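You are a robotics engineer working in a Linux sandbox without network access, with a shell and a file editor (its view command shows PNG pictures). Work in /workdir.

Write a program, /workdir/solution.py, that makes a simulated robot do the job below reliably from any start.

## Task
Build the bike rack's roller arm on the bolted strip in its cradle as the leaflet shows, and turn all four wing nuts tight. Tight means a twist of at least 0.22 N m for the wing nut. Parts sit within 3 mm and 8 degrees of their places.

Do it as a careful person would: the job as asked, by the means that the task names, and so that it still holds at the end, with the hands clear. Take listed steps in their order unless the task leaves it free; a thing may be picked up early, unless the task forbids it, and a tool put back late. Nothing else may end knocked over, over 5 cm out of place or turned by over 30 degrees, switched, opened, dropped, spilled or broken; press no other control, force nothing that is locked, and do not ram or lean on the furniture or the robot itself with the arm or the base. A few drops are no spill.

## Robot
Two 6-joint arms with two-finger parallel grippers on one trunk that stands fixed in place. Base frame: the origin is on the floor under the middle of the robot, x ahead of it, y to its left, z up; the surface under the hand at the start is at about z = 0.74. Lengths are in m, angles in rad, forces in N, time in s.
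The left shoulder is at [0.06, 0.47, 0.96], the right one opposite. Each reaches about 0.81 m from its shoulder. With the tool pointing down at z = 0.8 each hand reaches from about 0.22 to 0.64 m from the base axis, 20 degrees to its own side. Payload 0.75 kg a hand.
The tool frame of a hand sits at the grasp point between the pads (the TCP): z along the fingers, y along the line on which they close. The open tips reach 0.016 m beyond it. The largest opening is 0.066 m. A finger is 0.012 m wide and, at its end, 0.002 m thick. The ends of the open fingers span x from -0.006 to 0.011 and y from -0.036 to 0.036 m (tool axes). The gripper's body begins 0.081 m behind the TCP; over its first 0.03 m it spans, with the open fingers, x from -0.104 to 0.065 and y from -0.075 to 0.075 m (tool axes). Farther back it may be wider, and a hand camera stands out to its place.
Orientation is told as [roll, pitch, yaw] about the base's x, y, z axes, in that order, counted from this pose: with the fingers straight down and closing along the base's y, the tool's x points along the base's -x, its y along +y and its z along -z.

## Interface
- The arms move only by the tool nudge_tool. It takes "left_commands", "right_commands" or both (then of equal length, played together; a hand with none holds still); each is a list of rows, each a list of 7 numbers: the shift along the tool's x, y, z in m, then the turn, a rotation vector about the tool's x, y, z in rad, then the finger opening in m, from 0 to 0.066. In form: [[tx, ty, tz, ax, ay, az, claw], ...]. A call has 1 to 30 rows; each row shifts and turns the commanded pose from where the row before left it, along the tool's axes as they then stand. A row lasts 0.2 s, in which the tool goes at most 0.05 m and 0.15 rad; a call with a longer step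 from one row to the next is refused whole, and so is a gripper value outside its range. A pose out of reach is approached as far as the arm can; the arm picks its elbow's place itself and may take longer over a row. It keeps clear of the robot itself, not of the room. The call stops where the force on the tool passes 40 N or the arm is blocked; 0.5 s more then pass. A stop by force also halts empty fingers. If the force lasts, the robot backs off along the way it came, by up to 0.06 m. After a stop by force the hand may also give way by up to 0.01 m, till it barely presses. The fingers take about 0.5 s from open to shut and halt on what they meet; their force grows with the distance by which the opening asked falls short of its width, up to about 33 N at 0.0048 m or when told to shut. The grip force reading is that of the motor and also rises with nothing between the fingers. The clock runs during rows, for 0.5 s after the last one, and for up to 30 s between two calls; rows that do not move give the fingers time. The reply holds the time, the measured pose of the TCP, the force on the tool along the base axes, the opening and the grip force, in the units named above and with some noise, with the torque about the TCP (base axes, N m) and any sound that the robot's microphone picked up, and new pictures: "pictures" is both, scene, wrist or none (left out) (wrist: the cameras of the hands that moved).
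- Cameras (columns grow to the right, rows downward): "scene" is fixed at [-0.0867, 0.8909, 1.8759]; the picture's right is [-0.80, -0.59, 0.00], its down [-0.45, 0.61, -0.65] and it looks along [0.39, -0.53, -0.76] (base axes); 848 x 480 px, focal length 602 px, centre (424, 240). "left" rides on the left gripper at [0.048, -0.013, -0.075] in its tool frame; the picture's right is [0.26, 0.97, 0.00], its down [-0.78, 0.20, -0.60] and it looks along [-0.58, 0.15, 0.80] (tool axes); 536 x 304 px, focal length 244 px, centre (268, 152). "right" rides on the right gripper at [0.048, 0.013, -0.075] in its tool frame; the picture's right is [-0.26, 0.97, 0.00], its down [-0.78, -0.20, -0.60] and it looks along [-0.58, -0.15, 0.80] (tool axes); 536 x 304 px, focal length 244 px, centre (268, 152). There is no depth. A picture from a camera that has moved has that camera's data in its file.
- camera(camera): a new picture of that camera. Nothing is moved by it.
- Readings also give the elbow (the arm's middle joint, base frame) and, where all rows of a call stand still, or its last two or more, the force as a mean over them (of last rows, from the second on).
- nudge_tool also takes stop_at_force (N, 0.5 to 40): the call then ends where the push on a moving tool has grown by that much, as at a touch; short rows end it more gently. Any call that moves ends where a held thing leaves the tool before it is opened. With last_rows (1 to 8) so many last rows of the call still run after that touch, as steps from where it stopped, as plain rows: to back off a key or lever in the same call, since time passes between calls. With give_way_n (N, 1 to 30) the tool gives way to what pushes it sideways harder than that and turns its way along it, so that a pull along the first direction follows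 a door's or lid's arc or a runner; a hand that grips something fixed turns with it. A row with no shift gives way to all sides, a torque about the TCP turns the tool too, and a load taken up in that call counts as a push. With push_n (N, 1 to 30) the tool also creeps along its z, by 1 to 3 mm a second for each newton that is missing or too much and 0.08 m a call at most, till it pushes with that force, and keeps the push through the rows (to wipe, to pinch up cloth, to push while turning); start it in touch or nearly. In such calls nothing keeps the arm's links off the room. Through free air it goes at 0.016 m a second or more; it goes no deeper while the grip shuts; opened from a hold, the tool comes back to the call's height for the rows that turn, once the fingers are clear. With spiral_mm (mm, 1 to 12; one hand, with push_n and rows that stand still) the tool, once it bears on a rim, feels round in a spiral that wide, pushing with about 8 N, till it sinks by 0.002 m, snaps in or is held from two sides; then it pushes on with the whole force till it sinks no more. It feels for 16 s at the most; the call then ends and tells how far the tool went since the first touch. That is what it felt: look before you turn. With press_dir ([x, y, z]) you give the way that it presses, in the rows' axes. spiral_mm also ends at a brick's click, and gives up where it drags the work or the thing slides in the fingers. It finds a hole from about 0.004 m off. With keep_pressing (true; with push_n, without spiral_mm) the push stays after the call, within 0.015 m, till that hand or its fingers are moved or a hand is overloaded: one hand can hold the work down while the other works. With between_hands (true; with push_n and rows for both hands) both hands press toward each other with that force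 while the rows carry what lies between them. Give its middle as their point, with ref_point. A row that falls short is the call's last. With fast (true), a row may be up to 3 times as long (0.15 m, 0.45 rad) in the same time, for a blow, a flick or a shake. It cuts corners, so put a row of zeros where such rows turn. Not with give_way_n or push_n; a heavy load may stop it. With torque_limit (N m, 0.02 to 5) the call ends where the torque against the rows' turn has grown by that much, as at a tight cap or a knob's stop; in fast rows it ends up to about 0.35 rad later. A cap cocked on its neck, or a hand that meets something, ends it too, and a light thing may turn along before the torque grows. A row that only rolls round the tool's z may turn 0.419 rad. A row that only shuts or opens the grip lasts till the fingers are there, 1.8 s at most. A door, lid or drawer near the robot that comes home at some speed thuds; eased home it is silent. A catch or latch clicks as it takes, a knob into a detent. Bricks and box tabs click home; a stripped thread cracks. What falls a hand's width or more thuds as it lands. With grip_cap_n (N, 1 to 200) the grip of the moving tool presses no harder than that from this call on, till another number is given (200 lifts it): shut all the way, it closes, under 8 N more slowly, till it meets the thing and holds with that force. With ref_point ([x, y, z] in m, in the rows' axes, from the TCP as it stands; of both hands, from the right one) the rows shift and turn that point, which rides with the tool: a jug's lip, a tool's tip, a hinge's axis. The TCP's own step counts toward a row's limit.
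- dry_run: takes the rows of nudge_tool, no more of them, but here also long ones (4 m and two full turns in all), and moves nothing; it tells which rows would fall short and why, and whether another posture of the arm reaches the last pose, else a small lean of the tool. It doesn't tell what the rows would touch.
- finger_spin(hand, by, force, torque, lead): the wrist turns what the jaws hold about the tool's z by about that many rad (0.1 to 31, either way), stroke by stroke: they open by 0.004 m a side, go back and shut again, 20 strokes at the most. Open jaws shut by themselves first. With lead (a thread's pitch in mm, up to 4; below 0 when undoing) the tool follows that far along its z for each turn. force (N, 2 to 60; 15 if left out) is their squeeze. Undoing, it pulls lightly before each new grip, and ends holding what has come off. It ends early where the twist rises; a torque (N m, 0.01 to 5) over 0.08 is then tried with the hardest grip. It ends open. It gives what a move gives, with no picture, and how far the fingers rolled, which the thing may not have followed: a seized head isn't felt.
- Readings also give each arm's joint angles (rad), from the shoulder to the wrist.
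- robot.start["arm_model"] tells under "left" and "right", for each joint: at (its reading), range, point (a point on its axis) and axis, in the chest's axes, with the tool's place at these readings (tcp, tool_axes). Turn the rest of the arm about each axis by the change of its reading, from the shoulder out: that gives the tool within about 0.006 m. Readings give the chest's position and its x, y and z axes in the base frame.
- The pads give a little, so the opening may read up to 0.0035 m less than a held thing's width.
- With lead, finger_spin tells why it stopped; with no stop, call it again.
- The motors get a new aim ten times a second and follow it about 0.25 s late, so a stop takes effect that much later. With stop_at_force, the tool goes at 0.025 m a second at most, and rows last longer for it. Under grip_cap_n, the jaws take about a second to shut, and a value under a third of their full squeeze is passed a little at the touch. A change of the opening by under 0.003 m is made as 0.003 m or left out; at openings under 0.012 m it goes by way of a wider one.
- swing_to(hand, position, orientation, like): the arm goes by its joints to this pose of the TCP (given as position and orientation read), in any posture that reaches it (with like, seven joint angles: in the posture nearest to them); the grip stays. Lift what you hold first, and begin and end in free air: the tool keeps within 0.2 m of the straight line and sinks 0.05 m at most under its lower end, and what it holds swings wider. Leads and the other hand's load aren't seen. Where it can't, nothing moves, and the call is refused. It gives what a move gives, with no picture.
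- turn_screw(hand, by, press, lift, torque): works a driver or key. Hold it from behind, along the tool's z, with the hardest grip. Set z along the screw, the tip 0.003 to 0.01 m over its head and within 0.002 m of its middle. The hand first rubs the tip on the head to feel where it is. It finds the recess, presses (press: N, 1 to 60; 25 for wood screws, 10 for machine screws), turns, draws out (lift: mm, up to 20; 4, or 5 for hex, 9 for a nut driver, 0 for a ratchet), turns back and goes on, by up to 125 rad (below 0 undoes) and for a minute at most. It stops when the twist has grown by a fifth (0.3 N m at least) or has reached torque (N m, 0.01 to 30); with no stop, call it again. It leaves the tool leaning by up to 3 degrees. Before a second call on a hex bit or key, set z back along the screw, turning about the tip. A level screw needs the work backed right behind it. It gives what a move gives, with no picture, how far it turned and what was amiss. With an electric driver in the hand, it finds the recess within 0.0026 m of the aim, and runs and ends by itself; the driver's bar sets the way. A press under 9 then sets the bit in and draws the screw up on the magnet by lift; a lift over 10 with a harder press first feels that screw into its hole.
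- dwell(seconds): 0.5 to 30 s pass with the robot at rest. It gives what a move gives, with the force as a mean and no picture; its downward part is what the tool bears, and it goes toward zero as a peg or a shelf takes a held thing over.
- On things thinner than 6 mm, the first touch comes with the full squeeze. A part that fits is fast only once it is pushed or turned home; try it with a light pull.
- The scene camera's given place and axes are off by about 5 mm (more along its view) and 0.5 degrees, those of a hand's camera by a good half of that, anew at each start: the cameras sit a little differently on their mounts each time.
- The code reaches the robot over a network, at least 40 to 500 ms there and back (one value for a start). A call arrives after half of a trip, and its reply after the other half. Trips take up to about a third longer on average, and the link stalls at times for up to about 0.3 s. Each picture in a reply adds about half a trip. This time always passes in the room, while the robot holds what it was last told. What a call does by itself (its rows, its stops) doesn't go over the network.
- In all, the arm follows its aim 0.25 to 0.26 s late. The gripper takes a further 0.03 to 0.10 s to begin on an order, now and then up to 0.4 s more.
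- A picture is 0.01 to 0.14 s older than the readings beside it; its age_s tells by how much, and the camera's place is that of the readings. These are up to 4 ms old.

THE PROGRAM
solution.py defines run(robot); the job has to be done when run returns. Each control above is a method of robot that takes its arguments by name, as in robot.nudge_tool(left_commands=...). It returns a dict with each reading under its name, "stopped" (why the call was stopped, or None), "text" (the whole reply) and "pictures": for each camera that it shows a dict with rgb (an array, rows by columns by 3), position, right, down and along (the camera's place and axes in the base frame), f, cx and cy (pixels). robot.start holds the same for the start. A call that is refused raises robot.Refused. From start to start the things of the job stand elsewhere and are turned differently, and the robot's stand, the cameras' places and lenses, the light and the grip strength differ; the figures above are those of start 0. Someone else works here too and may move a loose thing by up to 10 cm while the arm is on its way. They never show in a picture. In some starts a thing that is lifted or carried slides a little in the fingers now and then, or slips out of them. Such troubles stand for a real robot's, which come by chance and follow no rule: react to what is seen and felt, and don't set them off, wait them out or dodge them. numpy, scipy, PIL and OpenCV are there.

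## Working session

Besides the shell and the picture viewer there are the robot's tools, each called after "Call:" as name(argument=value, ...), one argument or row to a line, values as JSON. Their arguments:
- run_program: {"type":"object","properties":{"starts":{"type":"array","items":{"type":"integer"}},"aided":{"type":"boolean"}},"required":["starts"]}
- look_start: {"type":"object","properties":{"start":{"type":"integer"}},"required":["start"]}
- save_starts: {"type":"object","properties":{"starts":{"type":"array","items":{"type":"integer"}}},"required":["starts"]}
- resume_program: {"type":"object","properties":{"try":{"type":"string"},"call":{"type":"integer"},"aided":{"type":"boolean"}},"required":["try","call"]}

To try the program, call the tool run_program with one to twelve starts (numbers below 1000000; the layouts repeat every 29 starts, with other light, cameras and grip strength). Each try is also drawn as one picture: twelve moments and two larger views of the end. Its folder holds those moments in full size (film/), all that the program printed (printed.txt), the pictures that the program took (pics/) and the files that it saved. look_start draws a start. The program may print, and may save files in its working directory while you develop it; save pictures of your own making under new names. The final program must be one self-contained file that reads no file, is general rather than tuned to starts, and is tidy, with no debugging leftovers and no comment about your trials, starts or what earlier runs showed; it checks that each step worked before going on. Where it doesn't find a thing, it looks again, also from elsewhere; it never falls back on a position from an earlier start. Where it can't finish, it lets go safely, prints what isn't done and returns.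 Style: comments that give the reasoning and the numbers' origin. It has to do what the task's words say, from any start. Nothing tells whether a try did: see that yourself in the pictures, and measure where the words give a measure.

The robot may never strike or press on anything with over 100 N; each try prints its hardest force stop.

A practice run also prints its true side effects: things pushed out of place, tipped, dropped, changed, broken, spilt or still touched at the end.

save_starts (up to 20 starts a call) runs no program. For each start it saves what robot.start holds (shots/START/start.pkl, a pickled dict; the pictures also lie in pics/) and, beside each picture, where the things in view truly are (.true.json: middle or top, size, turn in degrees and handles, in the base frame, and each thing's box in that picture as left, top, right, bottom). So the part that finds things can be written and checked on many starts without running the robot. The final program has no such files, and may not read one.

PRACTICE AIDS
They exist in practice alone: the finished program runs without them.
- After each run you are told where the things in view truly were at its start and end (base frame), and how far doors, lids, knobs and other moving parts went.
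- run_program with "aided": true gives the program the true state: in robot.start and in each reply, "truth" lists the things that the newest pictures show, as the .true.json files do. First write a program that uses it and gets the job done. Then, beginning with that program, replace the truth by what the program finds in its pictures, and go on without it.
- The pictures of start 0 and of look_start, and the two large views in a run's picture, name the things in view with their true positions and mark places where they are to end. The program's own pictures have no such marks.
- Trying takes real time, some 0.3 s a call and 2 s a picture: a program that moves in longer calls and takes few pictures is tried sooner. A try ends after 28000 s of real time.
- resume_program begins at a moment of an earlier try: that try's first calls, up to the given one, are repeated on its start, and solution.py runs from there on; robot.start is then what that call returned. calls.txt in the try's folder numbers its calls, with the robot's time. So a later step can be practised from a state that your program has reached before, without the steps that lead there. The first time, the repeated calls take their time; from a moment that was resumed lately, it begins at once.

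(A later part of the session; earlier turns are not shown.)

```bash
cd /workdir && cat src/06_fit.py src/07_parts.py src/08_world.py
```

```text
# ---------------------------------------------------------------- fitting a shape to edges in pictures

def slide(size, ways=np.eye(3)[:2]):
    """Ways in which a pose is unsure: each row a turn vector and a shift of one standard deviation."""
    return np.c_[np.zeros((len(ways), 3)), size * np.array(ways)]


def twist(size, ways=(UP,)):
    return np.c_[size * np.array(ways), np.zeros((len(ways), 3))]


def moved(pose, change):
    return pose.turned(change[:3]).shifted(change[3:])


class Trace:
    """The edges that some pictures show across a body's contour, up to `reach` pixels to either side."""

    STEP = 0.5

    def __init__(self, body, views, reach, others=(), most=160):
        shape, pose = body.shape, body.pose
        self.offsets = np.arange(-reach, reach + 0.01, self.STEP)
        slopes, profiles, holes = [np.zeros((0, 6))], [np.zeros((0, len(self.offsets), 2))], [np.zeros(0, bool)]
        for view in views:
            eye = view.camera.p
            shown = shape.contour(pose.into(eye))
            points = pose.out(shape.points[shown])
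            keep = sample(view.free, view.project(points)) > 0.99
            for other in others:
                keep[keep] = ~other.hides(eye, points[keep] + 0.002 * unit(eye - points[keep]))
            shown = shown[keep]
            shown = shown[np.linspace(0, len(shown) - 1, min(most, len(shown))).astype(int)]
            points = pose.out(shape.points[shown])
            uv, local = view.project(points), view.camera.into(points)
            tangent = unit(view.project(points + 1e-4 * shape.along[shown] @ pose.R.T) - uv)
            across = tangent[:, ::-1] * [1, -1]
            line = uv[:, None] + across[:, None] * np.arange(-reach - 1, reach + 1.01, self.STEP)[:, None]
            colour = sum(sample(view.smooth, line + k * tangent[:, None]) for k in (-1.2, 0, 1.2)) / 3
            change, mean = colour[:, 4:] - colour[:, :-4], (colour[:, 4:] + colour[:, :-4]) / 2 + 10
            # Shading changes only the brightness, so a change of hue counts for more.
            hue = change - dot(change, unit(mean))[..., None] * unit(mean)
            size = np.sqrt(dot(change, change) + 8 * dot(hue, hue)) * (sample(view.free, line)[:, 2:-2] > 0.5)
            profiles.append(np.dstack([size, size / norm(mean)]))
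            slope = (np.c_[across, -dot(across, local[:, :2]) / local[:, 2]] * view.f / local[:, 2:]) @ view.camera.R.T
            slopes.append(np.c_[np.cross(points - pose.p, slope), slope])
            holes.append(shape.hole[shown])
        self.slope, self.hole, g = np.vstack(slopes), np.concatenate(holes), np.vstack(profiles)
        a, b, c, contrast = g[:, :-2, 0], g[:, 1:-1, 0], g[:, 2:, 0], g[:, 1:-1, 1]
        strength = np.where((b > a) & (b >= c), ramp(contrast, 0.025, 0.1) * (0.6 + 0.4 * ramp(contrast, 0.1, 0.5)), 0)
        place = self.offsets[1:-1] + self.STEP / 2 * np.clip((a - c) / (a - 2 * b + c - 1e-9), -1, 1)
        best = np.argsort(-strength, 1)[:, :2 + int(reach / 2)]
        self.place, self.strength = np.take_along_axis(place, best, 1), np.take_along_axis(strength, best, 1)

    def match(self, offsets, sigma):
        return self.strength * np.exp(-0.5 * ((self.place - offsets[..., None]) / sigma) ** 2)

    def scores(self, changes, sigma):
        """For many changes of pose: by how much the contour meets edges more than it would by chance."""
        table = self.match(self.offsets[:, None], sigma).max(-1).T
        table = np.pad(table - table.mean(1, keepdims=True), ((0, 0), (1, 1)))
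        cell = np.clip(np.round((changes @ self.slope.T - self.offsets[0]) / self.STEP) + 1, 0, table.shape[1] - 1)
        return table[np.arange(len(table)), cell.astype(int)].sum(-1)


class Fit:
    """A body's pose fitted to pictures. `unsure` holds the ways in which the first guess may be off
    (see slide and twist); `share` tells how much of the contour in view lies on edges."""

    def __init__(self, body, views, unsure, others=(), tries=1500, stages=3):
        unsure = np.vstack(unsure)
        self.shape, amounts = body.shape, np.zeros(len(unsure))
        self.pose, self.share, self.count, self.doubt = body.pose, 0.0, 0, unsure.T @ unsure
        distance = min(norm(view.camera.p - body.pose.p) for view in views)
        size = norm(unsure[:, 3:]).max() + min(body.shape.radius, 0.04) * norm(unsure[:, :3]).max()
        reach = int(np.clip(2.2 * size * views[0].f / distance, 4, 22))
        for stage in range(stages):
            trace = Trace(Body(self.shape, self.pose), views, reach, others)
            self.count = len(trace.slope)
            if self.count < 8:
                return
            slope, step, sigma = trace.slope @ unsure.T, np.zeros(len(unsure)), max(1.0, reach / 8)
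            if stage == 0:
                guesses = np.random.default_rng(0).normal(size=(tries, len(unsure))) * 1.2
                guesses[0] = 0
                score = trace.scores(guesses @ unsure, 1.3 * sigma) - 0.005 * self.count * dot(guesses, guesses)
                steps = guesses[np.argsort(-score)[:4]]
            else:
                steps = step[None]
            # Mean shift: each point is drawn to the edges near it. Neighbouring points err alike,
            # so against the first guess each counts as good to 1.5 pixels only.
            for width in (1.3 * sigma, sigma, sigma, 0.8 * sigma, 0.8 * sigma):
                match = trace.match(steps @ slope.T, width)
                weight = match.max(-1) / 1.5 ** 2
                target = (match ** 2 * trace.place).sum(-1) / ((match ** 2).sum(-1) + 1e-30)
                matrix = np.einsum("hn,ni,nj->hij", weight, slope, slope) + np.eye(len(unsure))
                steps = np.linalg.solve(matrix, ((weight * target) @ slope - amounts)[..., None])[..., 0]
            met = trace.match(steps @ slope.T, max(0.9, 0.6 * sigma)).max(-1)
            best = (met.mean(-1) - 0.005 * dot(steps + amounts, steps + amounts)).argmax()
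            amounts += steps[best]
            self.pose, self.share = moved(self.pose, steps[best] @ unsure), met[best].mean()
            self.doubt = unsure.T @ np.linalg.inv(matrix[best]) @ unsure
            reach = max(4, reach // 2)
        self.off = norm(amounts)


# ---------------------------------------------------------------- the parts

class Kind:
    """A kind of part, with its hole along z and its origin in the middle. `width` is what the fingers span.
    The sizes are those measured in close pictures; `bevel` is what its rounded edges take off the visible length."""

    def __init__(self, name, width, length, sides=24, bevel=0.0006, shape=None):
        self.name, self.width, self.length, self.sides = name, width, length, sides
        end = length / 2 - bevel
        self.shape = shape or Shape([prism(width / 2, -end, end, sides)],
                                    [((0, 0, way * length / 2), 0.0043, way) for way in (1, -1)], 0.003)
        self.skin = np.vstack([solid.skin(0.008) for solid in self.shape.solids])


WING = np.array([(7.0, -8.8), (10.7, -8.7), (19.5, 1.7), (19.0, 8.2), (15.7, 10.2), (11.3, 8.0), (6.7, -1.0)]) / 1000
NUT = Kind("wing nut", 0.039, 0.022, sides=2, shape=Shape(
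    [prism(0.0078, -0.011, -0.0016)] + [Solid([[x, way * y, z] for y, z in WING for x in (-0.0015, 0.0015)]) for way in (1, -1)],
    [((0, 0, -0.011), 0.0042, -1), ((0, 0, -0.0016), 0.0042, 1)], 0.0015))
WASHER = Kind("washer", 0.024, 0.005)
ROLLER = Kind("roller", 0.035, 0.06)
PULLEY = Kind("pulley", 0.05, 0.014)
SHORT = Kind("short spacer", 0.0353, 0.028, sides=8, bevel=0.0003)
LONG = Kind("long spacer", 0.0353, 0.071, sides=8, bevel=0.0003)

BOLT_TIP = BOLT_TOP + 0.003             # a part first touches the bolt's rounded end here
STRIP_SEEN = np.outer(STRIP / 2 + [0.0004, 0.0004, 0], (-1, 1))      # the bright wood seems a little larger than it is


def strip_shape(origin, within=np.inf):
    """The top strip, with its origin this far along it."""
    return Shape([box(STRIP_SEEN[0], STRIP_SEEN[1] - origin, STRIP_SEEN[2])],
                 [((0, y - origin, way * STRIP[2] / 2), 0.0043, way) for y in BOLT_Y for way in (1, -1)], 0.004, within)


STRIP_SHAPE = strip_shape(0)
# Each hand deals with its own end of the top strip, as a part whose origin is in the end hole.
STRIP_ENDS = {index: Kind("top strip", STRIP[0], STRIP[2], shape=strip_shape(BOLT_Y[index], 0.16)) for index in (0, 3)}


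def bolt_site(index, strip_top):
    """One bolt with the strip that it stands out of; the origin is the bolt's top."""
    foot = strip_top - BOLT_TOP
    strip = box(STRIP_SEEN[0], STRIP_SEEN[1] - BOLT_Y[index], (foot - STRIP[2], foot))
    bolts = [prism(0.00385, foot, 0, at=(0, y - BOLT_Y[index])) for y in BOLT_Y]
    return Shape([strip] + bolts, [((0, y - BOLT_Y[index], foot), 0.0048, 1) for y in BOLT_Y],
                 [0.005] + [0.002 if k == index else 0.005 for k in range(4)], within=0.19)


BUILT_TOP = STRIP_TOP + LONG.length + STRIP[2]          # the top strip's upper face, once it is on
BOLT_SITES = [[bolt_site(index, top) for index in range(4)] for top in (STRIP_TOP, BUILT_TOP)]


def fixture_shape(fixture, kinds):
    return [box(*np.c_[centre - half, centre + half]) for owner, kind, centre, half in BLOCKS if owner == fixture and kind in kinds]


BOLTED_SHAPE = Shape(fixture_shape(CRADLE, ["strip"]) + [prism(0.004, STRIP_TOP, BOLT_TIP, 12, (0, y)) for y in BOLT_Y], spacing=0.006)
CRADLE_SHAPE = Shape(fixture_shape(CRADLE, ["plate", "stop"]), spacing=0.006)
REST_SHAPE = Shape(fixture_shape(SPARE, ["stop"]), spacing=0.006)
BOARD_SHAPE = Shape(fixture_shape(LEFT_BOARD, ["plate"]) + [prism(0.003, BOARD_TOP, z, 12, (x, y)) for x, y, z in PEGS],
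                    spacing=[0.006] + [0.002] * len(PEGS))
# The leaflet is an A3 sheet on a tent-shaped stand; its origin is under the middle of its lower edge.
LEAFLET_SHAPE = Shape([Solid([[x, y, z] for x, z in ((0, TABLE), (0.135, 1.0), (0.2, TABLE)) for y in (-0.21, 0.21)])], spacing=0.008)
# The plate that carries the arms, and the arms' turrets.
STAND_SHAPE = Shape([box((-0.3, 0.195), (-0.62, 0.62), (0.7, 0.84))] + [prism(0.09, 0.84, 1.0, 12, (0.06, y)) for y in (-0.47, 0.47)], spacing=1)
HAND_BULK = Shape([box((-0.11, 0.07), (-0.08, 0.08), (-0.24, 0.02))], spacing=1)

# What goes on which bolt, step by step as the leaflet shows.
STACKING = [[(WASHER, 0), (WASHER, 3), (SHORT, 2)],
            [(ROLLER, 0), (ROLLER, 3), (PULLEY, 2)],
            [(WASHER, 0), (WASHER, 3), (SHORT, 2)],
            [(LONG, 1)]]


class Part(Body):
    def __init__(self, kind, pose):
        super().__init__(kind.shape, pose)
        self.kind = kind
        self.score, self.views = 1.0, []        # how well it was recognised, and in which views
        self.failures = 0                       # a cost for what has gone wrong with it
        self.gap_under = 0.0075                 # of a nut on a bolt: the way that it has left to run down
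        self.stops = 0                          # how often it has been put down on its way


# ---------------------------------------------------------------- the world and moves through it

def hand_skin():
    """Points all over one finger (shut, on the +y side) and over the rest of the left hand, in the tool's axes."""
    blade, knuckle = (Solid(hull) for hull in finger_hulls(0)[:2])
    fine, coarse = blade.skin(0.0035), blade.skin(0.008)
    finger = np.vstack([fine[fine[:, 2] > -0.008], coarse[coarse[:, 2] <= -0.008], knuckle.skin(0.011)])
    rail = box((-0.026, 0.026), (-0.075, 0.075), (-0.1, -0.079))
    bracket = box((-0.106, -0.028), (-0.024, 0.024), (-0.135, -0.095))
    camera = box((0.026, 0.065), (-0.025, -0.001), (-0.095, -0.068))
    body = np.vstack([solid.skin(0.011) for solid in (rail, bracket, camera)] + [prism(0.042, -0.23, -0.11, 12).skin(0.025)])
    return finger, body


FINGER_SKIN, PALM_SKIN = hand_skin()
SAFE_HEIGHT = 0.915         # above this, nothing but the leaflet is in the way


def hand_points(arm, opening, held=None):
    """The hand's points, and the margin for each: none at the fingertips, 7 mm where the model is rough."""
    finger = FINGER_SKIN + [0, opening / 2, 0]
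    points = np.vstack([finger, finger * [1, -1, 1], PALM_SKIN * [1, arm.sign, 1]])
    margin = np.interp(points[:, 2], [-0.08, -0.04, 0.005], [0.007, 0.004, 0.0])
    if held is None:
        return points, margin
    return np.vstack([points, held.pose.out(held.kind.skin)]), np.r_[margin, np.zeros(len(held.kind.skin))]


@functools.cache
def fingers_shape(width):
    return Shape([Solid(hull) for hull in finger_hulls(width)], spacing=1)


def backed(pose, distance):
    """A tool pose drawn back along its fingers."""
    return pose.shifted(-np.asarray(distance)[..., None] * pose.z)


def parking(arm):
    """Out of the other arm's way, near its own shoulder."""
    return Pose((0.25, 0.45 * arm.sign, 1.05), TOOL_DOWN)


class World:
    """What is known to stand where."""

    def __init__(self, arms, bench):
        self.arms, self.bench = arms, bench
        self.bolted = Body(BOLTED_SHAPE, bench.frame(CRADLE))
        self.cradle = Body(CRADLE_SHAPE, bench.frame(CRADLE))
        self.rest = Body(REST_SHAPE, bench.frame(SPARE))
        self.top_strip = Body(STRIP_SHAPE, bench.frame(SPARE).shifted([0, 0, 0.7685]))
        self.boards = [Body(BOARD_SHAPE, bench.frame(board)) for board in (LEFT_BOARD, RIGHT_BOARD)]
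        self.others = [Body(STAND_SHAPE, Pose())]
        self.loose = []
        self.stacks = [[] for _ in BOLT_Y]
        self.strip_on = False

    def bodies(self, but=()):
        found = [self.bolted, self.cradle, self.rest, self.top_strip] + self.boards + self.others + self.loose + sum(self.stacks, [])
        return [body for body in found if body not in but]

    def bolt(self, index):
        """The pose of a bolt's top."""
        return self.bolted.pose @ Pose((0, BOLT_Y[index], BOLT_TOP))

    def seat(self, index, kind):
        """The height at which the next part's underside comes to rest. A nut first rests on the thread's start, 7 mm under the tip."""
        return BOLT_TIP - 0.007 if kind is NUT else STRIP_TOP + sum(part.kind.length for part in self.stacks[index])

    def floor(self, points):
        """The height of the table or board under points."""
        on_board = np.any([(np.abs(board.pose.into(points)[..., :2]) < (0.14, 0.0625)).all(-1) for board in self.boards], 0)
        return np.where(on_board, BOARD_TOP, TABLE)

    def on_floor(self, tools, opening):
        """Tool poses raised until no fingertip is in the table or a board, and by how much."""
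        tips = tools.out([[x, way * (opening / 2 + y), 0.016] for x in (-0.0016, 0.008) for y in (0, 0.0028) for way in (1, -1)])
        rise = np.maximum((self.floor(tips) - tips[..., 2]).max(-1), 0)
        return tools.shifted(rise[..., None] * UP), rise

    def free_spots(self, room):
        """Points of the table in front of the cradle with this much room round them."""
        points = self.cradle.pose.out([[x, y, TABLE] for x in (-0.11, -0.16) for y in np.arange(-0.3, 0.31, 0.05)])
        return points[np.min([body.gap(points + 0.005 * UP, 0.1) for body in self.bodies()], 0) > room]

    def clearance(self, arm, poses, opening, held=None, but=(), also=(), cap=0.03):
        """For each tool pose, the least distance between the hand (with what it holds) and anything else."""
        points, margin = hand_points(arm, opening, held)
        flat = poses.out(points).reshape(-1, 3)
        gap = np.minimum(flat[:, 2] - TABLE, cap)
        for body in self.bodies(but) + list(also):
            gap = np.minimum(gap, body.gap(flat, cap))
        return (gap.reshape(-1, len(points)) - margin).min(1)

    def is_clear(self, arm, path):
        """Whether a path of motor angles keeps 15 mm from everything, or at least draws away from tight ends."""
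        fine = np.vstack([np.linspace(a, b, 3, endpoint=False) for a, b in zip(path[:-1], path[1:])] + [path[-1:]])
        poses = arm.true_pose(fine)
        gaps = self.clearance(arm, poses, arm.width, arm.held, also=[Body(HAND_BULK, other.pose) for other in self.arms if other is not arm])
        gone = np.r_[0, np.cumsum(norm(np.diff(poses.p, axis=0)))]
        wanted = np.minimum(np.minimum(gaps[0] + 0.2 * gone, gaps[-1] + 0.2 * (gone[-1] - gone)), 0.015)
        return (gaps > wanted - 0.002).all()

    def raised(self, arm, pose):
        """The motor angles along the straight way up from a pose, until the hand is over the bolts."""
        rise = max(SAFE_HEIGHT - pose.out(hand_points(arm, arm.width, arm.held)[0])[:, 2].min(), 0)
        heights = np.linspace(0, rise, int(rise / 0.025) + 2)
        return np.clip(arm.motors_for(pose.shifted(heights[:, None] * UP)), JOINT_LOW - 0.12, JOINT_HIGH + 0.05)

    def go(self, arm, goal):
        """Takes the tool to a pose: directly if that way is clear, else up, across and down."""
        direct = arm.joint_path(arm.q, arm.motors_for(goal))
        legs = [direct]
        if not self.is_clear(arm, np.vstack([arm.q, direct])):
            up, down = self.raised(arm, arm.pose), self.raised(arm, goal)[::-1]
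            for pull in np.arange(0, 0.91, 0.15):
                # Leaning the shoulder back lifts the hand; the bend fades out toward both ends.
                across = arm.joint_path(up[-1], down[0])
                across = np.linspace(up[-1], down[0], len(across) + 1 + int(20 * pull))
                across[:, 1] = np.maximum(across[:, 1] - pull * np.sin(np.linspace(0, np.pi, len(across))) ** 0.7, JOINT_LOW[1])
                if self.is_clear(arm, across):
                    break
            else:
                raise Trouble("no clear way for the arm")
            legs = [leg[1:] for leg in (up, across, down) if np.abs(leg[-1] - leg[0]).max() > 1e-4]
        for leg in legs:
            arm.follow(leg)

    def park(self, arm):
        if norm(arm.pose.p - parking(arm).p) > 0.04:
            self.go(arm, parking(arm))
```

```bash
cd /workdir && cat src/09_plan.py
```

```text
# ---------------------------------------------------------------- choosing grasps

PAD_X = 0.003           # the middle of the fingertips, along the tool's x
NO_WAY = np.inf         # the cost of what can't be done
PUT_DOWN = 1.2          # the cost of putting a part down on the way; a grasp without any drawback costs 0
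# Where a nut can be pinched, in its axes: the middle, the way its hub or wing runs, and the width there.
PINCHES = [((0, 0, -0.0063), (0, 1, 0), 0.016)] + [((0, way * 0.0125, 0), (0, way * 0.56, 0.83), 0.01) for way in (1, -1)]


def opening_for(width):
    return min(width + 0.012, OPEN)


def lean_of(poses):
    return angle_between(poses.z, -UP)


def pad_margin(points):
    """How far inside a fingertip's outline points of the tool's axes lie."""
    x, back = points[..., 0], 0.0157 - points[..., 2]
    return np.min([back, 0.008 + 0.2 * back - x, x + 0.0016 + 0.36 * back], 0)


def wing_cost(grasps):
    """The more of both wing tips the pads cover, the firmer a nut sits in them."""
    tips = [[x, way * 0.0193, z] for way in (1, -1) for x in (-0.001, 0.001) for z in np.linspace(0.002, 0.008, 5)]
    covered = ramp(pad_margin(grasps.inv().out(tips)), -0.0005, 0.002).reshape(-1, 2, 10).mean(2).min(1)
    return np.where(covered > 0.3, 2 * (1 - covered) ** 2 + 0.5 * np.abs(grasps.R[:, 0, 1]), NO_WAY)


def reach_cost(arm, poses, rise):
    """What it costs an arm to work at these poses and to rise from them: nothing while its joints are well inside their limits."""
    low, high = (arm.inverse(poses.shifted(height * UP)) - arm.error[:6] for height in (0, rise))
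    room = np.minimum(joint_room(low), joint_room(high) + 0.08)
    smooth = np.abs(high - low)[..., 3] < 0.9
    return np.where((room > 0.02) & smooth, 4 * np.maximum(0.22 - room, 0), NO_WAY)


def table_cost(arm, tools):
    """The same for poses near the table, where upright fingers that close level are best."""
    cost = reach_cost(arm, tools, 0.1) + 0.8 * lean_of(tools) ** 2 + 2 * tools.R[..., 2, 1] ** 2
    return np.where(arm.room(backed(tools, 0.045)) > 0, cost, NO_WAY)


def resting(kind, foot, turned):
    """The pose of a part with these axes that touches a level surface, its middle over a point of it."""
    return Pose(foot - (kind.shape.corners @ turned[2]).min() * UP, turned)


def any_stop(world, arm, kind, grasp):
    """A pose on the free table for a part in this grasp, with the fingers about upright. None if there is none."""
    turned = TOOL_DOWN @ grasp.R.T
    if kind is not NUT:     # on its end or on its side, whichever is nearer
        z = turned[:, 2]
        turned = axes(z * ([0, 0, 1] if abs(z[2]) > 0.6 else [1, 1, 0]), turned[:, 1])
    stops = [resting(kind, foot, about(2, yaw) @ turned) for foot in world.free_spots(0.05) for yaw in np.arange(8) * np.pi / 4]
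    cost = np.array([table_cost(arm, stop @ grasp) + abs(norm(stop.p - arm.shoulder) - 0.47) for stop in stops])
    clear = (stops[k] for k in np.argsort(cost) if cost[k] < NO_WAY
             and world.clearance(arm, (stops[k] @ grasp).shifted(0.01 * UP)[None], opening_for(kind.width))[0] > 0.004)
    return next(clear, None)


class Grasps:
    """All ways to hold a kind of part, as tool poses in the part's axes. The fingers always close across the
    hole's axis, so that the hole stays free; a nut is held by its wing tips. A `style` is a lean of the fingers
    against that axis with a place of the pads on the part. Turns of the part multiply each style."""

    def __init__(self, kind):
        end = kind.length / 2
        # A hold: the height on the part, the place on the pads (the tool's x and z) that meets it there, and a cost.
        if kind is NUT:
            holds = [(0.005, PAD_X + x, z, 0.0) for x in (-0.0025, 0, 0.0025) for z in (0.0125, 0.0095, 0.0065)]
        elif end < 0.01:
            holds = [(0.0, PAD_X, 0.0135, 0.3), (0.0, PAD_X, 0.0105, 0.0)]
        else:
            upper = max(end - 0.014, 0.0)
            holds = [(upper, PAD_X, 0.002, 0.0), (upper, PAD_X, 0.008, 0.15), (upper, PAD_X, 0.012, 0.7), (end - 0.008, PAD_X, 0.008, 0.35)]
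        lean, height, x, z, cost = np.array([(a, *hold) for a in np.radians(np.arange(-120, 121, 7.5)) for hold in holds]).T
        tool = about(1, -lean) @ TOOL_DOWN
        self.styles = Pose(height[:, None] * UP - apply(tool, np.c_[x, 0 * x, z]), tool)
        if kind is NUT:     # friction holds a nut whose wings are askew by 10 degrees
            turns = about(2, np.add.outer([0, np.pi], [-0.17, 0, 0.17]).ravel())
        else:
            turns = about(2, np.linspace(0, 2 * np.pi, 8 if kind.sides == 8 else 36, endpoint=False))
            turns = np.vstack([turns, about(0, np.pi) @ turns])
        self.style, which = (index.ravel() for index in np.indices((len(lean), len(turns))))
        self.turn = turns[which]
        self.poses = Pose(np.zeros(3), self.turn) @ self.styles[self.style]
        self.cost = cost[self.style]


GRASPS = {kind: Grasps(kind) for kind in (WASHER, ROLLER, PULLEY, SHORT, LONG, NUT)}


class Move:
    """A part with the arm that takes it, the grasp (the tool's pose in the part's axes), the width that the fingers
    close on, and the pose at which it is put down (None: on the bolt)."""

    def __init__(self, cost, part=None, arm=None, grasp=None, width=None, stop=None):
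        self.cost, self.part, self.arm, self.grasp, self.width, self.stop = cost, part, arm, grasp, width, stop


class Planner:
    """Weighs the ways to get a part of one kind from where it lies onto a bolt."""

    def __init__(self, world, kind, index):
        self.world, self.kind, self.index, self.grasps = world, kind, index, GRASPS[kind]
        self.style_cost = functools.cache(lambda arm, style: self.setting(arm, self.grasps.styles[style], 4)[0])
        self.least_cost = functools.cache(lambda arm: self.hovers(arm, self.grasps.styles[:, None])[1].min(1))

    def options(self, arm, pose):
        """The grasps that an arm can reach on a part lying at this pose: their numbers, the tool's poses, and a first cost."""
        index = np.flatnonzero(self.grasps.poses.z @ pose.R[2] < -0.5)
        tools, short = self.world.on_floor(pose @ self.grasps.poses[index], opening_for(self.kind.width))
        cost = table_cost(arm, tools) + self.grasps.cost[index] + (wing_cost(pose.inv() @ tools) if self.kind is NUT else 300 * short)
        good = (cost < NO_WAY) & (short < (0.004 if self.kind is NUT else 0.001))
        return index[good], tools[good], cost[good]

    def hovers(self, arm, grasp):
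        """The tool poses that hold the part over the bolt, all round it, with a first cost for each."""
        bolt = self.world.bolt(self.index).p
        tools = Pose((*bolt[:2], BOLT_TIP + self.kind.length / 2), about(2, np.arange(48) * np.pi / 24)) @ grasp
        # The camera has to look down at the strip to tell where the bolt is. A nut needs the best of views, as it sits on the tip only.
        sight = (tools.R @ arm.mount.z)[..., 2]
        cost = reach_cost(arm, tools.shifted(-0.008 * UP), 0.045) + 0.35 * lean_of(tools) ** 2 + 4 * np.maximum(sight + 0.35, 0)
        return tools, np.where((self.kind is NUT) & (lean_of(tools) > 0.7), NO_WAY, cost)

    def setting(self, arm, grasp, tries=8):
        """The best way to set the part, held by this grasp, on the bolt: its cost, the tool's axes, and the height
        to which the part's underside can be lowered."""
        world, kind = self.world, self.kind
        seat = world.seat(self.index, kind)
        tools, cost = self.hovers(arm, grasp)
        drops = np.linspace(0, BOLT_TIP - seat, int((BOLT_TIP - seat) / 0.007) + 2)
        best = (NO_WAY, None, None)
        for k in np.argsort(cost)[:2 * tries:2]:
            if cost[k] >= best[0]:
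                break
            down = tools[k].shifted(-drops[:, None] * UP)
            gap = np.minimum(world.clearance(arm, down, opening_for(kind.width)), world.clearance(arm, down, kind.width))
            free = np.logical_and.accumulate((gap > 0.003) & (arm.room(down) > 0)).sum()
            if free and drops[free - 1] >= min(0.018, drops[-1]):
                fall = drops[-1] - drops[free - 1]
                total = cost[k] + 15 * max(fall - 0.02, 0)
                if total < best[0]:
                    best = (total, tools.R[k], seat + fall)
        return best

    def crowding(self, arm, part, tools, width):
        """The cost of what stands near the hand at these poses on a part, and on its way to them."""
        world, wide = self.world, opening_for(width)
        cost = np.where(world.clearance(arm, tools, wide, but=[part]) > -0.0005, 0.0, NO_WAY)
        # The fingertips may touch the table. With the hand 4 mm higher, what is left near it stands beside it.
        lifted = tools.shifted(0.004 * UP)
        gap = np.full(len(cost), 0.01)
        for poses, opening, but in ((lifted, wide, []), (lifted, width, [part]), (backed(lifted, 0.015), wide, []),
                                    (backed(lifted, 0.04), wide, []), (lifted.shifted(0.02 * UP), wide, [part])):
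            live = np.flatnonzero((cost < NO_WAY) & (gap > 0.0012))
            if len(live):
                gap[live] = np.minimum(gap[live], world.clearance(arm, poses[live], opening, but=but))
        return np.where(gap > 0.0012, cost + 250 * np.maximum(0.004 - gap, 0), NO_WAY)

    def direct(self, arm, part, limit):
        """The cheapest grasp on a part that also sets it on the bolt. The dear checks are made in order of promise."""
        index, tools, cost = self.options(arm, part.pose)
        style = self.grasps.style[index]
        bound = cost + self.least_cost(arm)[style]
        order, best = np.argsort(bound), Move(limit)
        for first in range(0, min(len(order), 800), 20):
            batch = order[first:first + 20]
            batch = batch[bound[batch] < best.cost]
            if len(batch) == 0:
                break
            for k, crowded in zip(batch, self.crowding(arm, part, tools[batch], self.kind.width)):
                if bound[k] + crowded < best.cost and cost[k] + crowded + self.style_cost(arm, style[k]) < best.cost:
                    best = Move(cost[k] + crowded + self.style_cost(arm, style[k]), part, arm, part.pose.inv() @ tools[k], self.kind.width)
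        return best

    def onward(self, pose):
        """A first cost of taking the part from this pose to the bolt."""
        options = [(arm, *self.options(arm, pose)) for arm in self.world.arms]
        return min((cost + self.least_cost(arm)[self.grasps.style[index]]).min(initial=NO_WAY) for arm, index, _, cost in options)

    def stops(self):
        """Poses on the free table at which a part can be put down, with the cost of going on from there."""
        kind, stops = self.kind, []
        yaws = about(2, np.arange(12) * np.pi / 6)
        for foot in self.world.free_spots(kind.shape.radius * 0.6 + 0.035):
            if kind is NUT:
                # A nut's weight is so low that it falls onto its foot from a tilt of up to 45 degrees.
                onward = min(self.onward(resting(kind, foot, yaw)) for yaw in yaws[:6:2])
                stops += [(onward + extra, resting(kind, foot, yaw @ about(1, tilt)))
                          for yaw in yaws for tilt, extra in ((0, 0), (0.25, 0.05), (0.45, 0.3), (0.6, 0.9))]
            else:
                turns = [yaws[0]] + [yaw @ about(0, np.pi / 2) for yaw in yaws[:6] if kind.length > kind.width]
                stops += [(self.onward(pose), pose) for pose in (resting(kind, foot, turned) for turned in turns)]
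        return sorted(stops, key=lambda stop: stop[0])

    def detour(self, arm, part, limit):
        """The cheapest move of a part to a place on the table from which the job goes on well."""
        kind, grasps, best = self.kind, self.grasps, Move(limit)
        index, tools, cost = self.options(arm, part.pose)
        few = np.argsort(cost)[:500]
        if len(few) == 0:
            return best
        cost[few] += self.crowding(arm, part, tools[few], kind.width)
        # Only the style matters for putting down, so the cheapest grasp of each will do.
        pick, pick_cost = np.zeros(len(grasps.styles.p), int), np.full(len(grasps.styles.p), NO_WAY)
        for k in few[np.argsort(-cost[few])]:
            pick[grasps.style[index[k]]], pick_cost[grasps.style[index[k]]] = k, cost[k] + PUT_DOWN
        for onward, pose in self.stops:
            if onward + pick_cost.min() >= best.cost:
                break
            down, down_tools, down_cost = self.options(arm, pose)
            # Putting down needs less care than taking, so it counts half.
            total = onward + pick_cost[grasps.style[down]] + 0.5 * down_cost
            batch = np.argsort(total)[:12]
            batch = batch[total[batch] < best.cost]
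            if len(batch):
                total = total[batch] + 0.5 * self.crowding(arm, Part(kind, pose), down_tools[batch].shifted(0.002 * UP), kind.width)
                if total.min() < best.cost:
                    put = down[batch[total.argmin()]]
                    take = pick[grasps.style[put]]
                    best = Move(total.min(), part, arm, part.pose.inv() @ tools[take], kind.width,
                                pose @ Pose(R=grasps.turn[put] @ grasps.turn[index[take]].T))
        return best

    def rescue(self, arm, nut, limit):
        """A nut that lies against a peg or over a board's edge can't be taken by its wing tips.
        It is pinched by its hub or by one wing and laid on the free table."""
        world, best = self.world, Move(limit)
        leans = np.radians(np.arange(-40, 41, 10))
        for middle, along, width in PINCHES if self.kind is NUT else ():
            level = axes(-UP, np.outer([1, -1], np.cross(UP, nut.pose.R @ along)))
            turns = (level[:, None, None] @ about(1, leans)[:, None] @ about(0, leans[2:-2])).reshape(-1, 3, 3)
            point = nut.pose.out(middle)
            pads = [[PAD_X + x, 0, z] for x in (-0.002, 0, 0.002) for z in (0.01, 0.013)]
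            tools = Pose(np.vstack([point - apply(turns, pad) for pad in pads]), np.vstack([turns] * len(pads)))
            tools = world.on_floor(tools, opening_for(width))[0]
            # Two more moves follow this one. The hub is the surer hold.
            cost = 2 * PUT_DOWN + 0.7 + 80 * (0.016 - width) + table_cost(arm, tools) + 250 * np.maximum(0.004 - pad_margin(tools.inv().out([point])[:, 0]), 0)
            few = np.argsort(cost)[:120]
            cost = cost[few] + self.crowding(arm, nut, tools[few], width)
            if cost.min() < best.cost:
                best = Move(cost.min(), nut, arm, nut.pose.inv() @ tools[few[cost.argmin()]], width)
        if best.part:
            best.stop = any_stop(world, arm, NUT, best.grasp)
        return best if best.stop else Move(limit)

    def plan(self, parts):
        """Chooses one of these parts, an arm and a grasp. If no arm can bring it to the bolt well in one go,
        it also chooses a pose on the table at which the part is to be put down first."""
        best = Move(NO_WAY)
        for way, least in ((self.direct, 0), (self.rescue, 3.1), (self.detour, 2.0)):
            for part, arm in sorted(((part, arm) for part in parts for arm in self.world.arms),
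                                    key=lambda pair: norm(pair[0].pose.p - pair[1].shoulder)):
                extra = part.failures + (1.5 * part.stops if least else 0)
                if best.cost > least + extra:
                    move = way(arm, part, best.cost - extra)
                    if move.part:
                        best, move.cost = move, move.cost + extra
        return best
```

```bash
cd /workdir && cat src/10_find.py
```

```text
# ---------------------------------------------------------------- finding things

def evidence(view, kind):
    """How much each pixel looks like this kind of part. The limits are those of the parts' tints against the
    table's in many pictures: nylon and steel are grey, plywood is striped, the roller yellower, the pulley red."""
    if kind is PULLEY:
        return ramp(-view.green, 0.1, 0.25)
    if kind is ROLLER:
        return ramp(view.green, 0.003, 0.022) * ramp(-view.blue, -0.3, -0.18)
    texture = blur(norm(np.dstack(np.gradient(np.log(blur(view.rgb, 0.5).mean(2) + 6)))), 1.5)
    busy = ramp(texture / np.percentile(texture[view.free > 0], 30), 1.9, 4.8)
    if kind is WASHER:
        return ramp(view.light, 0.1, 0.35) * ramp(view.blue, 0.38, 0.5) * ramp(-view.blue, -0.85, -0.75)
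    if kind is NUT:
        return np.maximum(busy, ramp(view.light, 0.1, 0.35)) * ramp(view.blue, 0.2, 0.4) * ramp(-view.blue, -0.85, -0.74)
    return busy * ramp(-view.blue, -0.5, -0.38) * ramp(view.green, -0.08, -0.04)


def interior(kind):
    """Points that fill a part, short of its faces."""
    points = np.random.default_rng(0).uniform(-1, 1, (6000, 3)) * np.abs(kind.shape.corners).max(0)
    return points[np.min([solid.gap(points) for solid in kind.shape.solids], 0) < -0.0008][:60]


INTERIORS = {kind: interior(kind) for kind in GRASPS}


def guesses(kind, foot):
    """The poses in which a part may be met over a point of a board or of the table."""
    yaws = about(2, np.arange(12) * np.pi / 6)
    turns = [yaws[0]]
    if kind is NUT:     # upright; on the side of its hub and one wing; on both wing tips; with these down over a board's edge
        turns = [*yaws[:6]] + [yaw @ about(1, tilt) @ about(2, roll) for yaw in yaws
                               for tilt, roll in ((np.pi / 2, -0.33), (np.pi / 2, 0.33), (2.04, 0), (2.4, 0))]
    if kind in (SHORT, PULLEY):         # leaning on a peg or on a board's edge
        turns += [yaw @ about(1, 0.35) for yaw in yaws[::2]]
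    if kind in (SHORT, ROLLER, LONG):
        turns += [yaw @ about(0, np.pi / 2) for yaw in yaws[:6]]
    poses = [resting(kind, foot, turned) for turned in turns]
    return poses + [poses[0].shifted(0.008 * UP)] * (kind in (WASHER, PULLEY))          # on a peg's collar


class Search:
    """Finds loose parts in some views: first by their colours, where all views agree, then by their edges."""

    def __init__(self, world, views):
        self.world, self.views = world, views
        self.evidence = functools.cache(lambda view, kind: evidence(view, kind).astype(np.float32))
        fixed = [body for body in world.bodies() if body not in world.boards + world.loose]
        self.open = {}
        for view in views:
            covered = np.any([view.covers(body) for body in fixed], 0)
            # The boards' own edges and pegs would pass for parts.
            plates, pegs = (np.any([view.outline(board.pose.out(solid.corners)) for board in world.boards
                                    for solid in BOARD_SHAPE.solids[which]], 0) for which in (slice(1), slice(1, None)))
            doubtful = (grown(plates, 3) & grown(~plates, 3)) | grown(pegs, 1)
            self.open[view] = view.free * ~grown(covered, 3) * np.where(doubtful, 0.1, 1).astype(np.float32)

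    def agreement(self, kind, points, views):
        """The mean evidence for points; near views count most, and what few views see counts less."""
        total = weights = 0
        for view in views:
            uv = view.project(points)
            weight = sample(self.open[view], uv) * np.minimum((0.33 / norm(points - view.camera.p)) ** 3, 1.5)
            total, weights = total + weight * sample(self.evidence(view, kind), uv), weights + weight
        return total / (weights + 0.15)

    def spots(self, kind, middle, reach):
        """Places that may hold such a part, the likeliest first."""
        step = 0.004
        cells = np.stack(np.meshgrid(*[np.arange(-r, r, step) for r in reach], 0.0, indexing="ij"), -1)[:, :, 0] + [*middle[:2], 0]
        height = 0.753 if kind is NUT else 0.757 if kind.length < 0.02 else 0.762
        score = blur(self.agreement(kind, cells + height * UP, self.views), 0.2 * kind.width / step)
        # The table begins 0.25 m in front of the cradle; what lies on the floor beyond it is of no account.
        score[self.world.cradle.pose.into(cells)[..., 0] < -0.235] = 0
        peaks = (score > 0.2) & (score >= cv2.dilate(score, np.ones((7, 7), np.uint8)))
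        return cells[peaks][np.argsort(-score[peaks])] + height * UP

    def nearest(self, point, count=5):
        seen = [view for view in self.views if sample(self.open[view], view.project(point + 0.01 * CORNERS)).mean() > 0.5]
        return sorted(seen, key=lambda view: norm(view.camera.p - point))[:count]

    def judge(self, kind, fit, views):
        """From 0 to 1: edges along the contour, the right colour inside, and resting on something."""
        colour = self.agreement(kind, fit.pose.out(INTERIORS[kind]), views).mean()
        skin = fit.pose.out(kind.skin)
        under = (skin[:, 2] - self.world.floor(skin)).min()
        return fit.share * ramp(colour, 0.15, 0.65) ** 0.5 * (1 - 0.5 * ramp(-under, 0.002, 0.008) - 0.5 * ramp(under, 0.009, 0.02))

    def part_at(self, kind, spot, others):
        """The part of this kind that best explains the views round a spot."""
        views = self.nearest(spot)
        if not views:
            return None
        foot = np.r_[spot[:2], self.world.floor(spot)]
        shifts = np.array([[x, y, 0] for x in np.linspace(-1, 1, 9) for y in np.linspace(-1, 1, 9)]) * 0.45 * kind.shape.radius
        starts = []
        for pose in guesses(kind, foot):
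            fill = self.agreement(kind, pose.out(INTERIORS[kind]) + shifts[:, None], views).mean(1)
            starts.append((fill.max(), pose.shifted(shifts[fill.argmax()])))
        starts.sort(key=lambda start: -start[0])
        unsure = [slide(0.004), slide(0.002, [UP]), twist(0.16), twist(0.12, np.eye(3)[:2])]
        fits = [Fit(Part(kind, pose), views, unsure, others, 1000, 1) for _, pose in starts[:30 if kind is NUT else 7]]
        fits.sort(key=lambda fit: -self.judge(kind, fit, views))
        fits = [Fit(Part(kind, fit.pose), views, [0.6 * way for way in unsure], others, 500, 2) for fit in fits[:4]]
        best = max(fits, key=lambda fit: self.judge(kind, fit, views))
        part = Part(kind, best.pose)
        part.score, part.views = self.judge(kind, best, views), views
        return part

    def parts(self, wanted, middle, reach, known=()):
        """Up to the wanted number of each kind. Those that are easiest to tell come first; each then hides what is behind it."""
        found = []
        for kinds in ((PULLEY,), (WASHER,), (ROLLER, LONG, SHORT), (NUT,)):
            taken, rivals = list(known) + found, []
            for kind in kinds:
                spots = [spot for spot in self.spots(kind, middle, reach) if all(part.gap(spot[None], 1)[0] > 0.003 for part in taken)]
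                rivals += [self.part_at(kind, spot, taken) for spot in spots[:2 * wanted[kind] + 4 if wanted[kind] else 0]]
            for part in sorted(filter(None, rivals), key=lambda part: -part.score):
                inside = part.pose.out(INTERIORS[part.kind])
                apart = all((other.gap(inside, 1) < 0).mean() < 0.1 and norm(other.pose.p - part.pose.p) > 0.015 for other in list(known) + found)
                if part.score > 0.3 and apart and sum(other.kind is part.kind for other in found) < wanted[part.kind]:
                    found.append(part)
        return found


def find_leaflet(world, views):
    """The leaflet's stand, from its white face against the table in front of it and beside it."""
    white = [blur(ramp(view.light, 0.1, 0.35) * ramp(view.blue, 0.3, 0.45), 2) for view in views]
    face = [[0.52 * h, y, TABLE + h] for h in (0.012, 0.05, 0.1) for y in np.linspace(-0.2, 0.2, 7)]
    ground = [[-0.012, y, TABLE] for y in np.linspace(-0.2, 0.2, 7)] + [[0.52 * h, y, TABLE + h] for h in (0.012, 0.05, 0.1) for y in (-0.225, 0.225)]

    def contrast(places):
        points = Pose(places * [1, 1, 0], about(2, places[:, 2])).out(face + ground)
        total = weights = 0
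        for view, image in zip(views, white):
            uv = view.project(points)
            total, weights = total + sample(image * view.free, uv), weights + sample(view.free, uv)
        mean = total / (weights + 0.3)
        return mean[:, :len(face)].mean(1) - mean[:, len(face):].mean(1)

    place = world.bench.places[CRADLE] + [0.25, 0, 0]
    for span in ([0.15, 0.4, 0.45], [0.03, 0.05, 0.1]):
        places = place + np.stack(np.meshgrid(*[np.linspace(-s, s, 17) for s in span]), -1).reshape(-1, 3)
        score = contrast(places)
        place = places[score.argmax()]
    if score.max() < 0.25:
        raise Trouble("the leaflet is not to be seen")
    return Body(LEAFLET_SHAPE, Pose(place * [1, 1, 0], about(2, place[2])))


def look_pose(arm, target, facing, distance, tilt, lowest=0.925):
    """A tool pose that shows a point clear of the fingers, which is 19 degrees from the middle of the picture.
    The tool leans outward as far as its reach needs; unless told otherwise, it stays above the bolts."""
    ray = arm.mount.R @ unit([0, -0.336, 1])
    outward = np.cross(unit((target - arm.shoulder) * [1, 1, 0]), UP)
    for lean in np.arange(0, 0.7, 0.05):
        tool = turn(lean * outward) @ about(2, facing) @ about(1, -tilt) @ TOOL_DOWN
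        pose = Pose(target - tool @ (distance * ray + arm.mount.p), tool)
        if arm.room(pose) > 0.02 and pose.p[2] > lowest:
            return pose
    return None


def survey(arms):
    """Calibrates both arms on the fixtures, and gives the world with the views that were taken of it."""
    bench, views = Bench(arms), []

    def visit(arm, poses):
        taken = []
        for pose in filter(None, poses):
            arm.swing(pose)
            taken.append(look(arm))
        arm.swing(parking(arm))
        return taken

    for arm in arms:
        arm.swing(parking(arm))
    # Nothing is known yet, so the first looks are from over the leaflet's height. Their many wrist poses tell its offsets apart.
    for arm in arms:
        own = visit(arm, [Pose((x, arm.sign * y, 1.05), about(2, arm.sign * facing) @ about(1, -tilt) @ TOOL_DOWN)
                          for x, y, facing, tilt in ((0.3, 0.22, 0, 0), (0.42, 0.22, 0, 0), (0.46, 0.42, 0, 0.2),
                                                     (0.33, 0.48, -0.9, 0), (0.45, 0.45, -1.57, 0), (0.4, 0.2, 1.2, 0))])
        bench.mounts[arm] = fit_mount(arm, own)
        bench.rough_wrist(arm, own)
        views += own
    bench.locate(views)
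    bench.adjust(views, (10, 6, 3, 2))
    # Closer looks at each peg board and at each half of the cradle, placed from the cradle's middle.
    for arm in arms:
        views += visit(arm, [look_pose(arm, np.r_[bench.places[CRADLE, :2] + (x, arm.sign * y), 0.755], arm.sign * facing, 0.29, tilt)
                             for x, y, facing, tilt in ((-0.165, 0.39, 0, 0), (-0.025, 0.39, 0, 0), (0.115, 0.39, 0, 0),
                                                        (0.05, 0.48, -1.5, 0), (-0.05, 0.27, -1.5, 0), (-0.1, 0.36, 1.0, 0.2),
                                                        (0.02, 0.22, 0, -0.15), (0.03, 0.16, -0.8, 0.1), (0.02, 0.03, -0.4, 0.2))])
    bench.adjust(views, (5, 3, 2))
    # Only these views show the strips' ends well, so the fixtures are sought once more.
    bench.locate(views)
    if bench.adjust(views, (10, 6, 3, 2)) < 0.8:
        raise Trouble("the pictures do not agree on where the fixtures are")
    world = World(arms, bench)
    world.others.append(find_leaflet(world, views))
    return world, views
```

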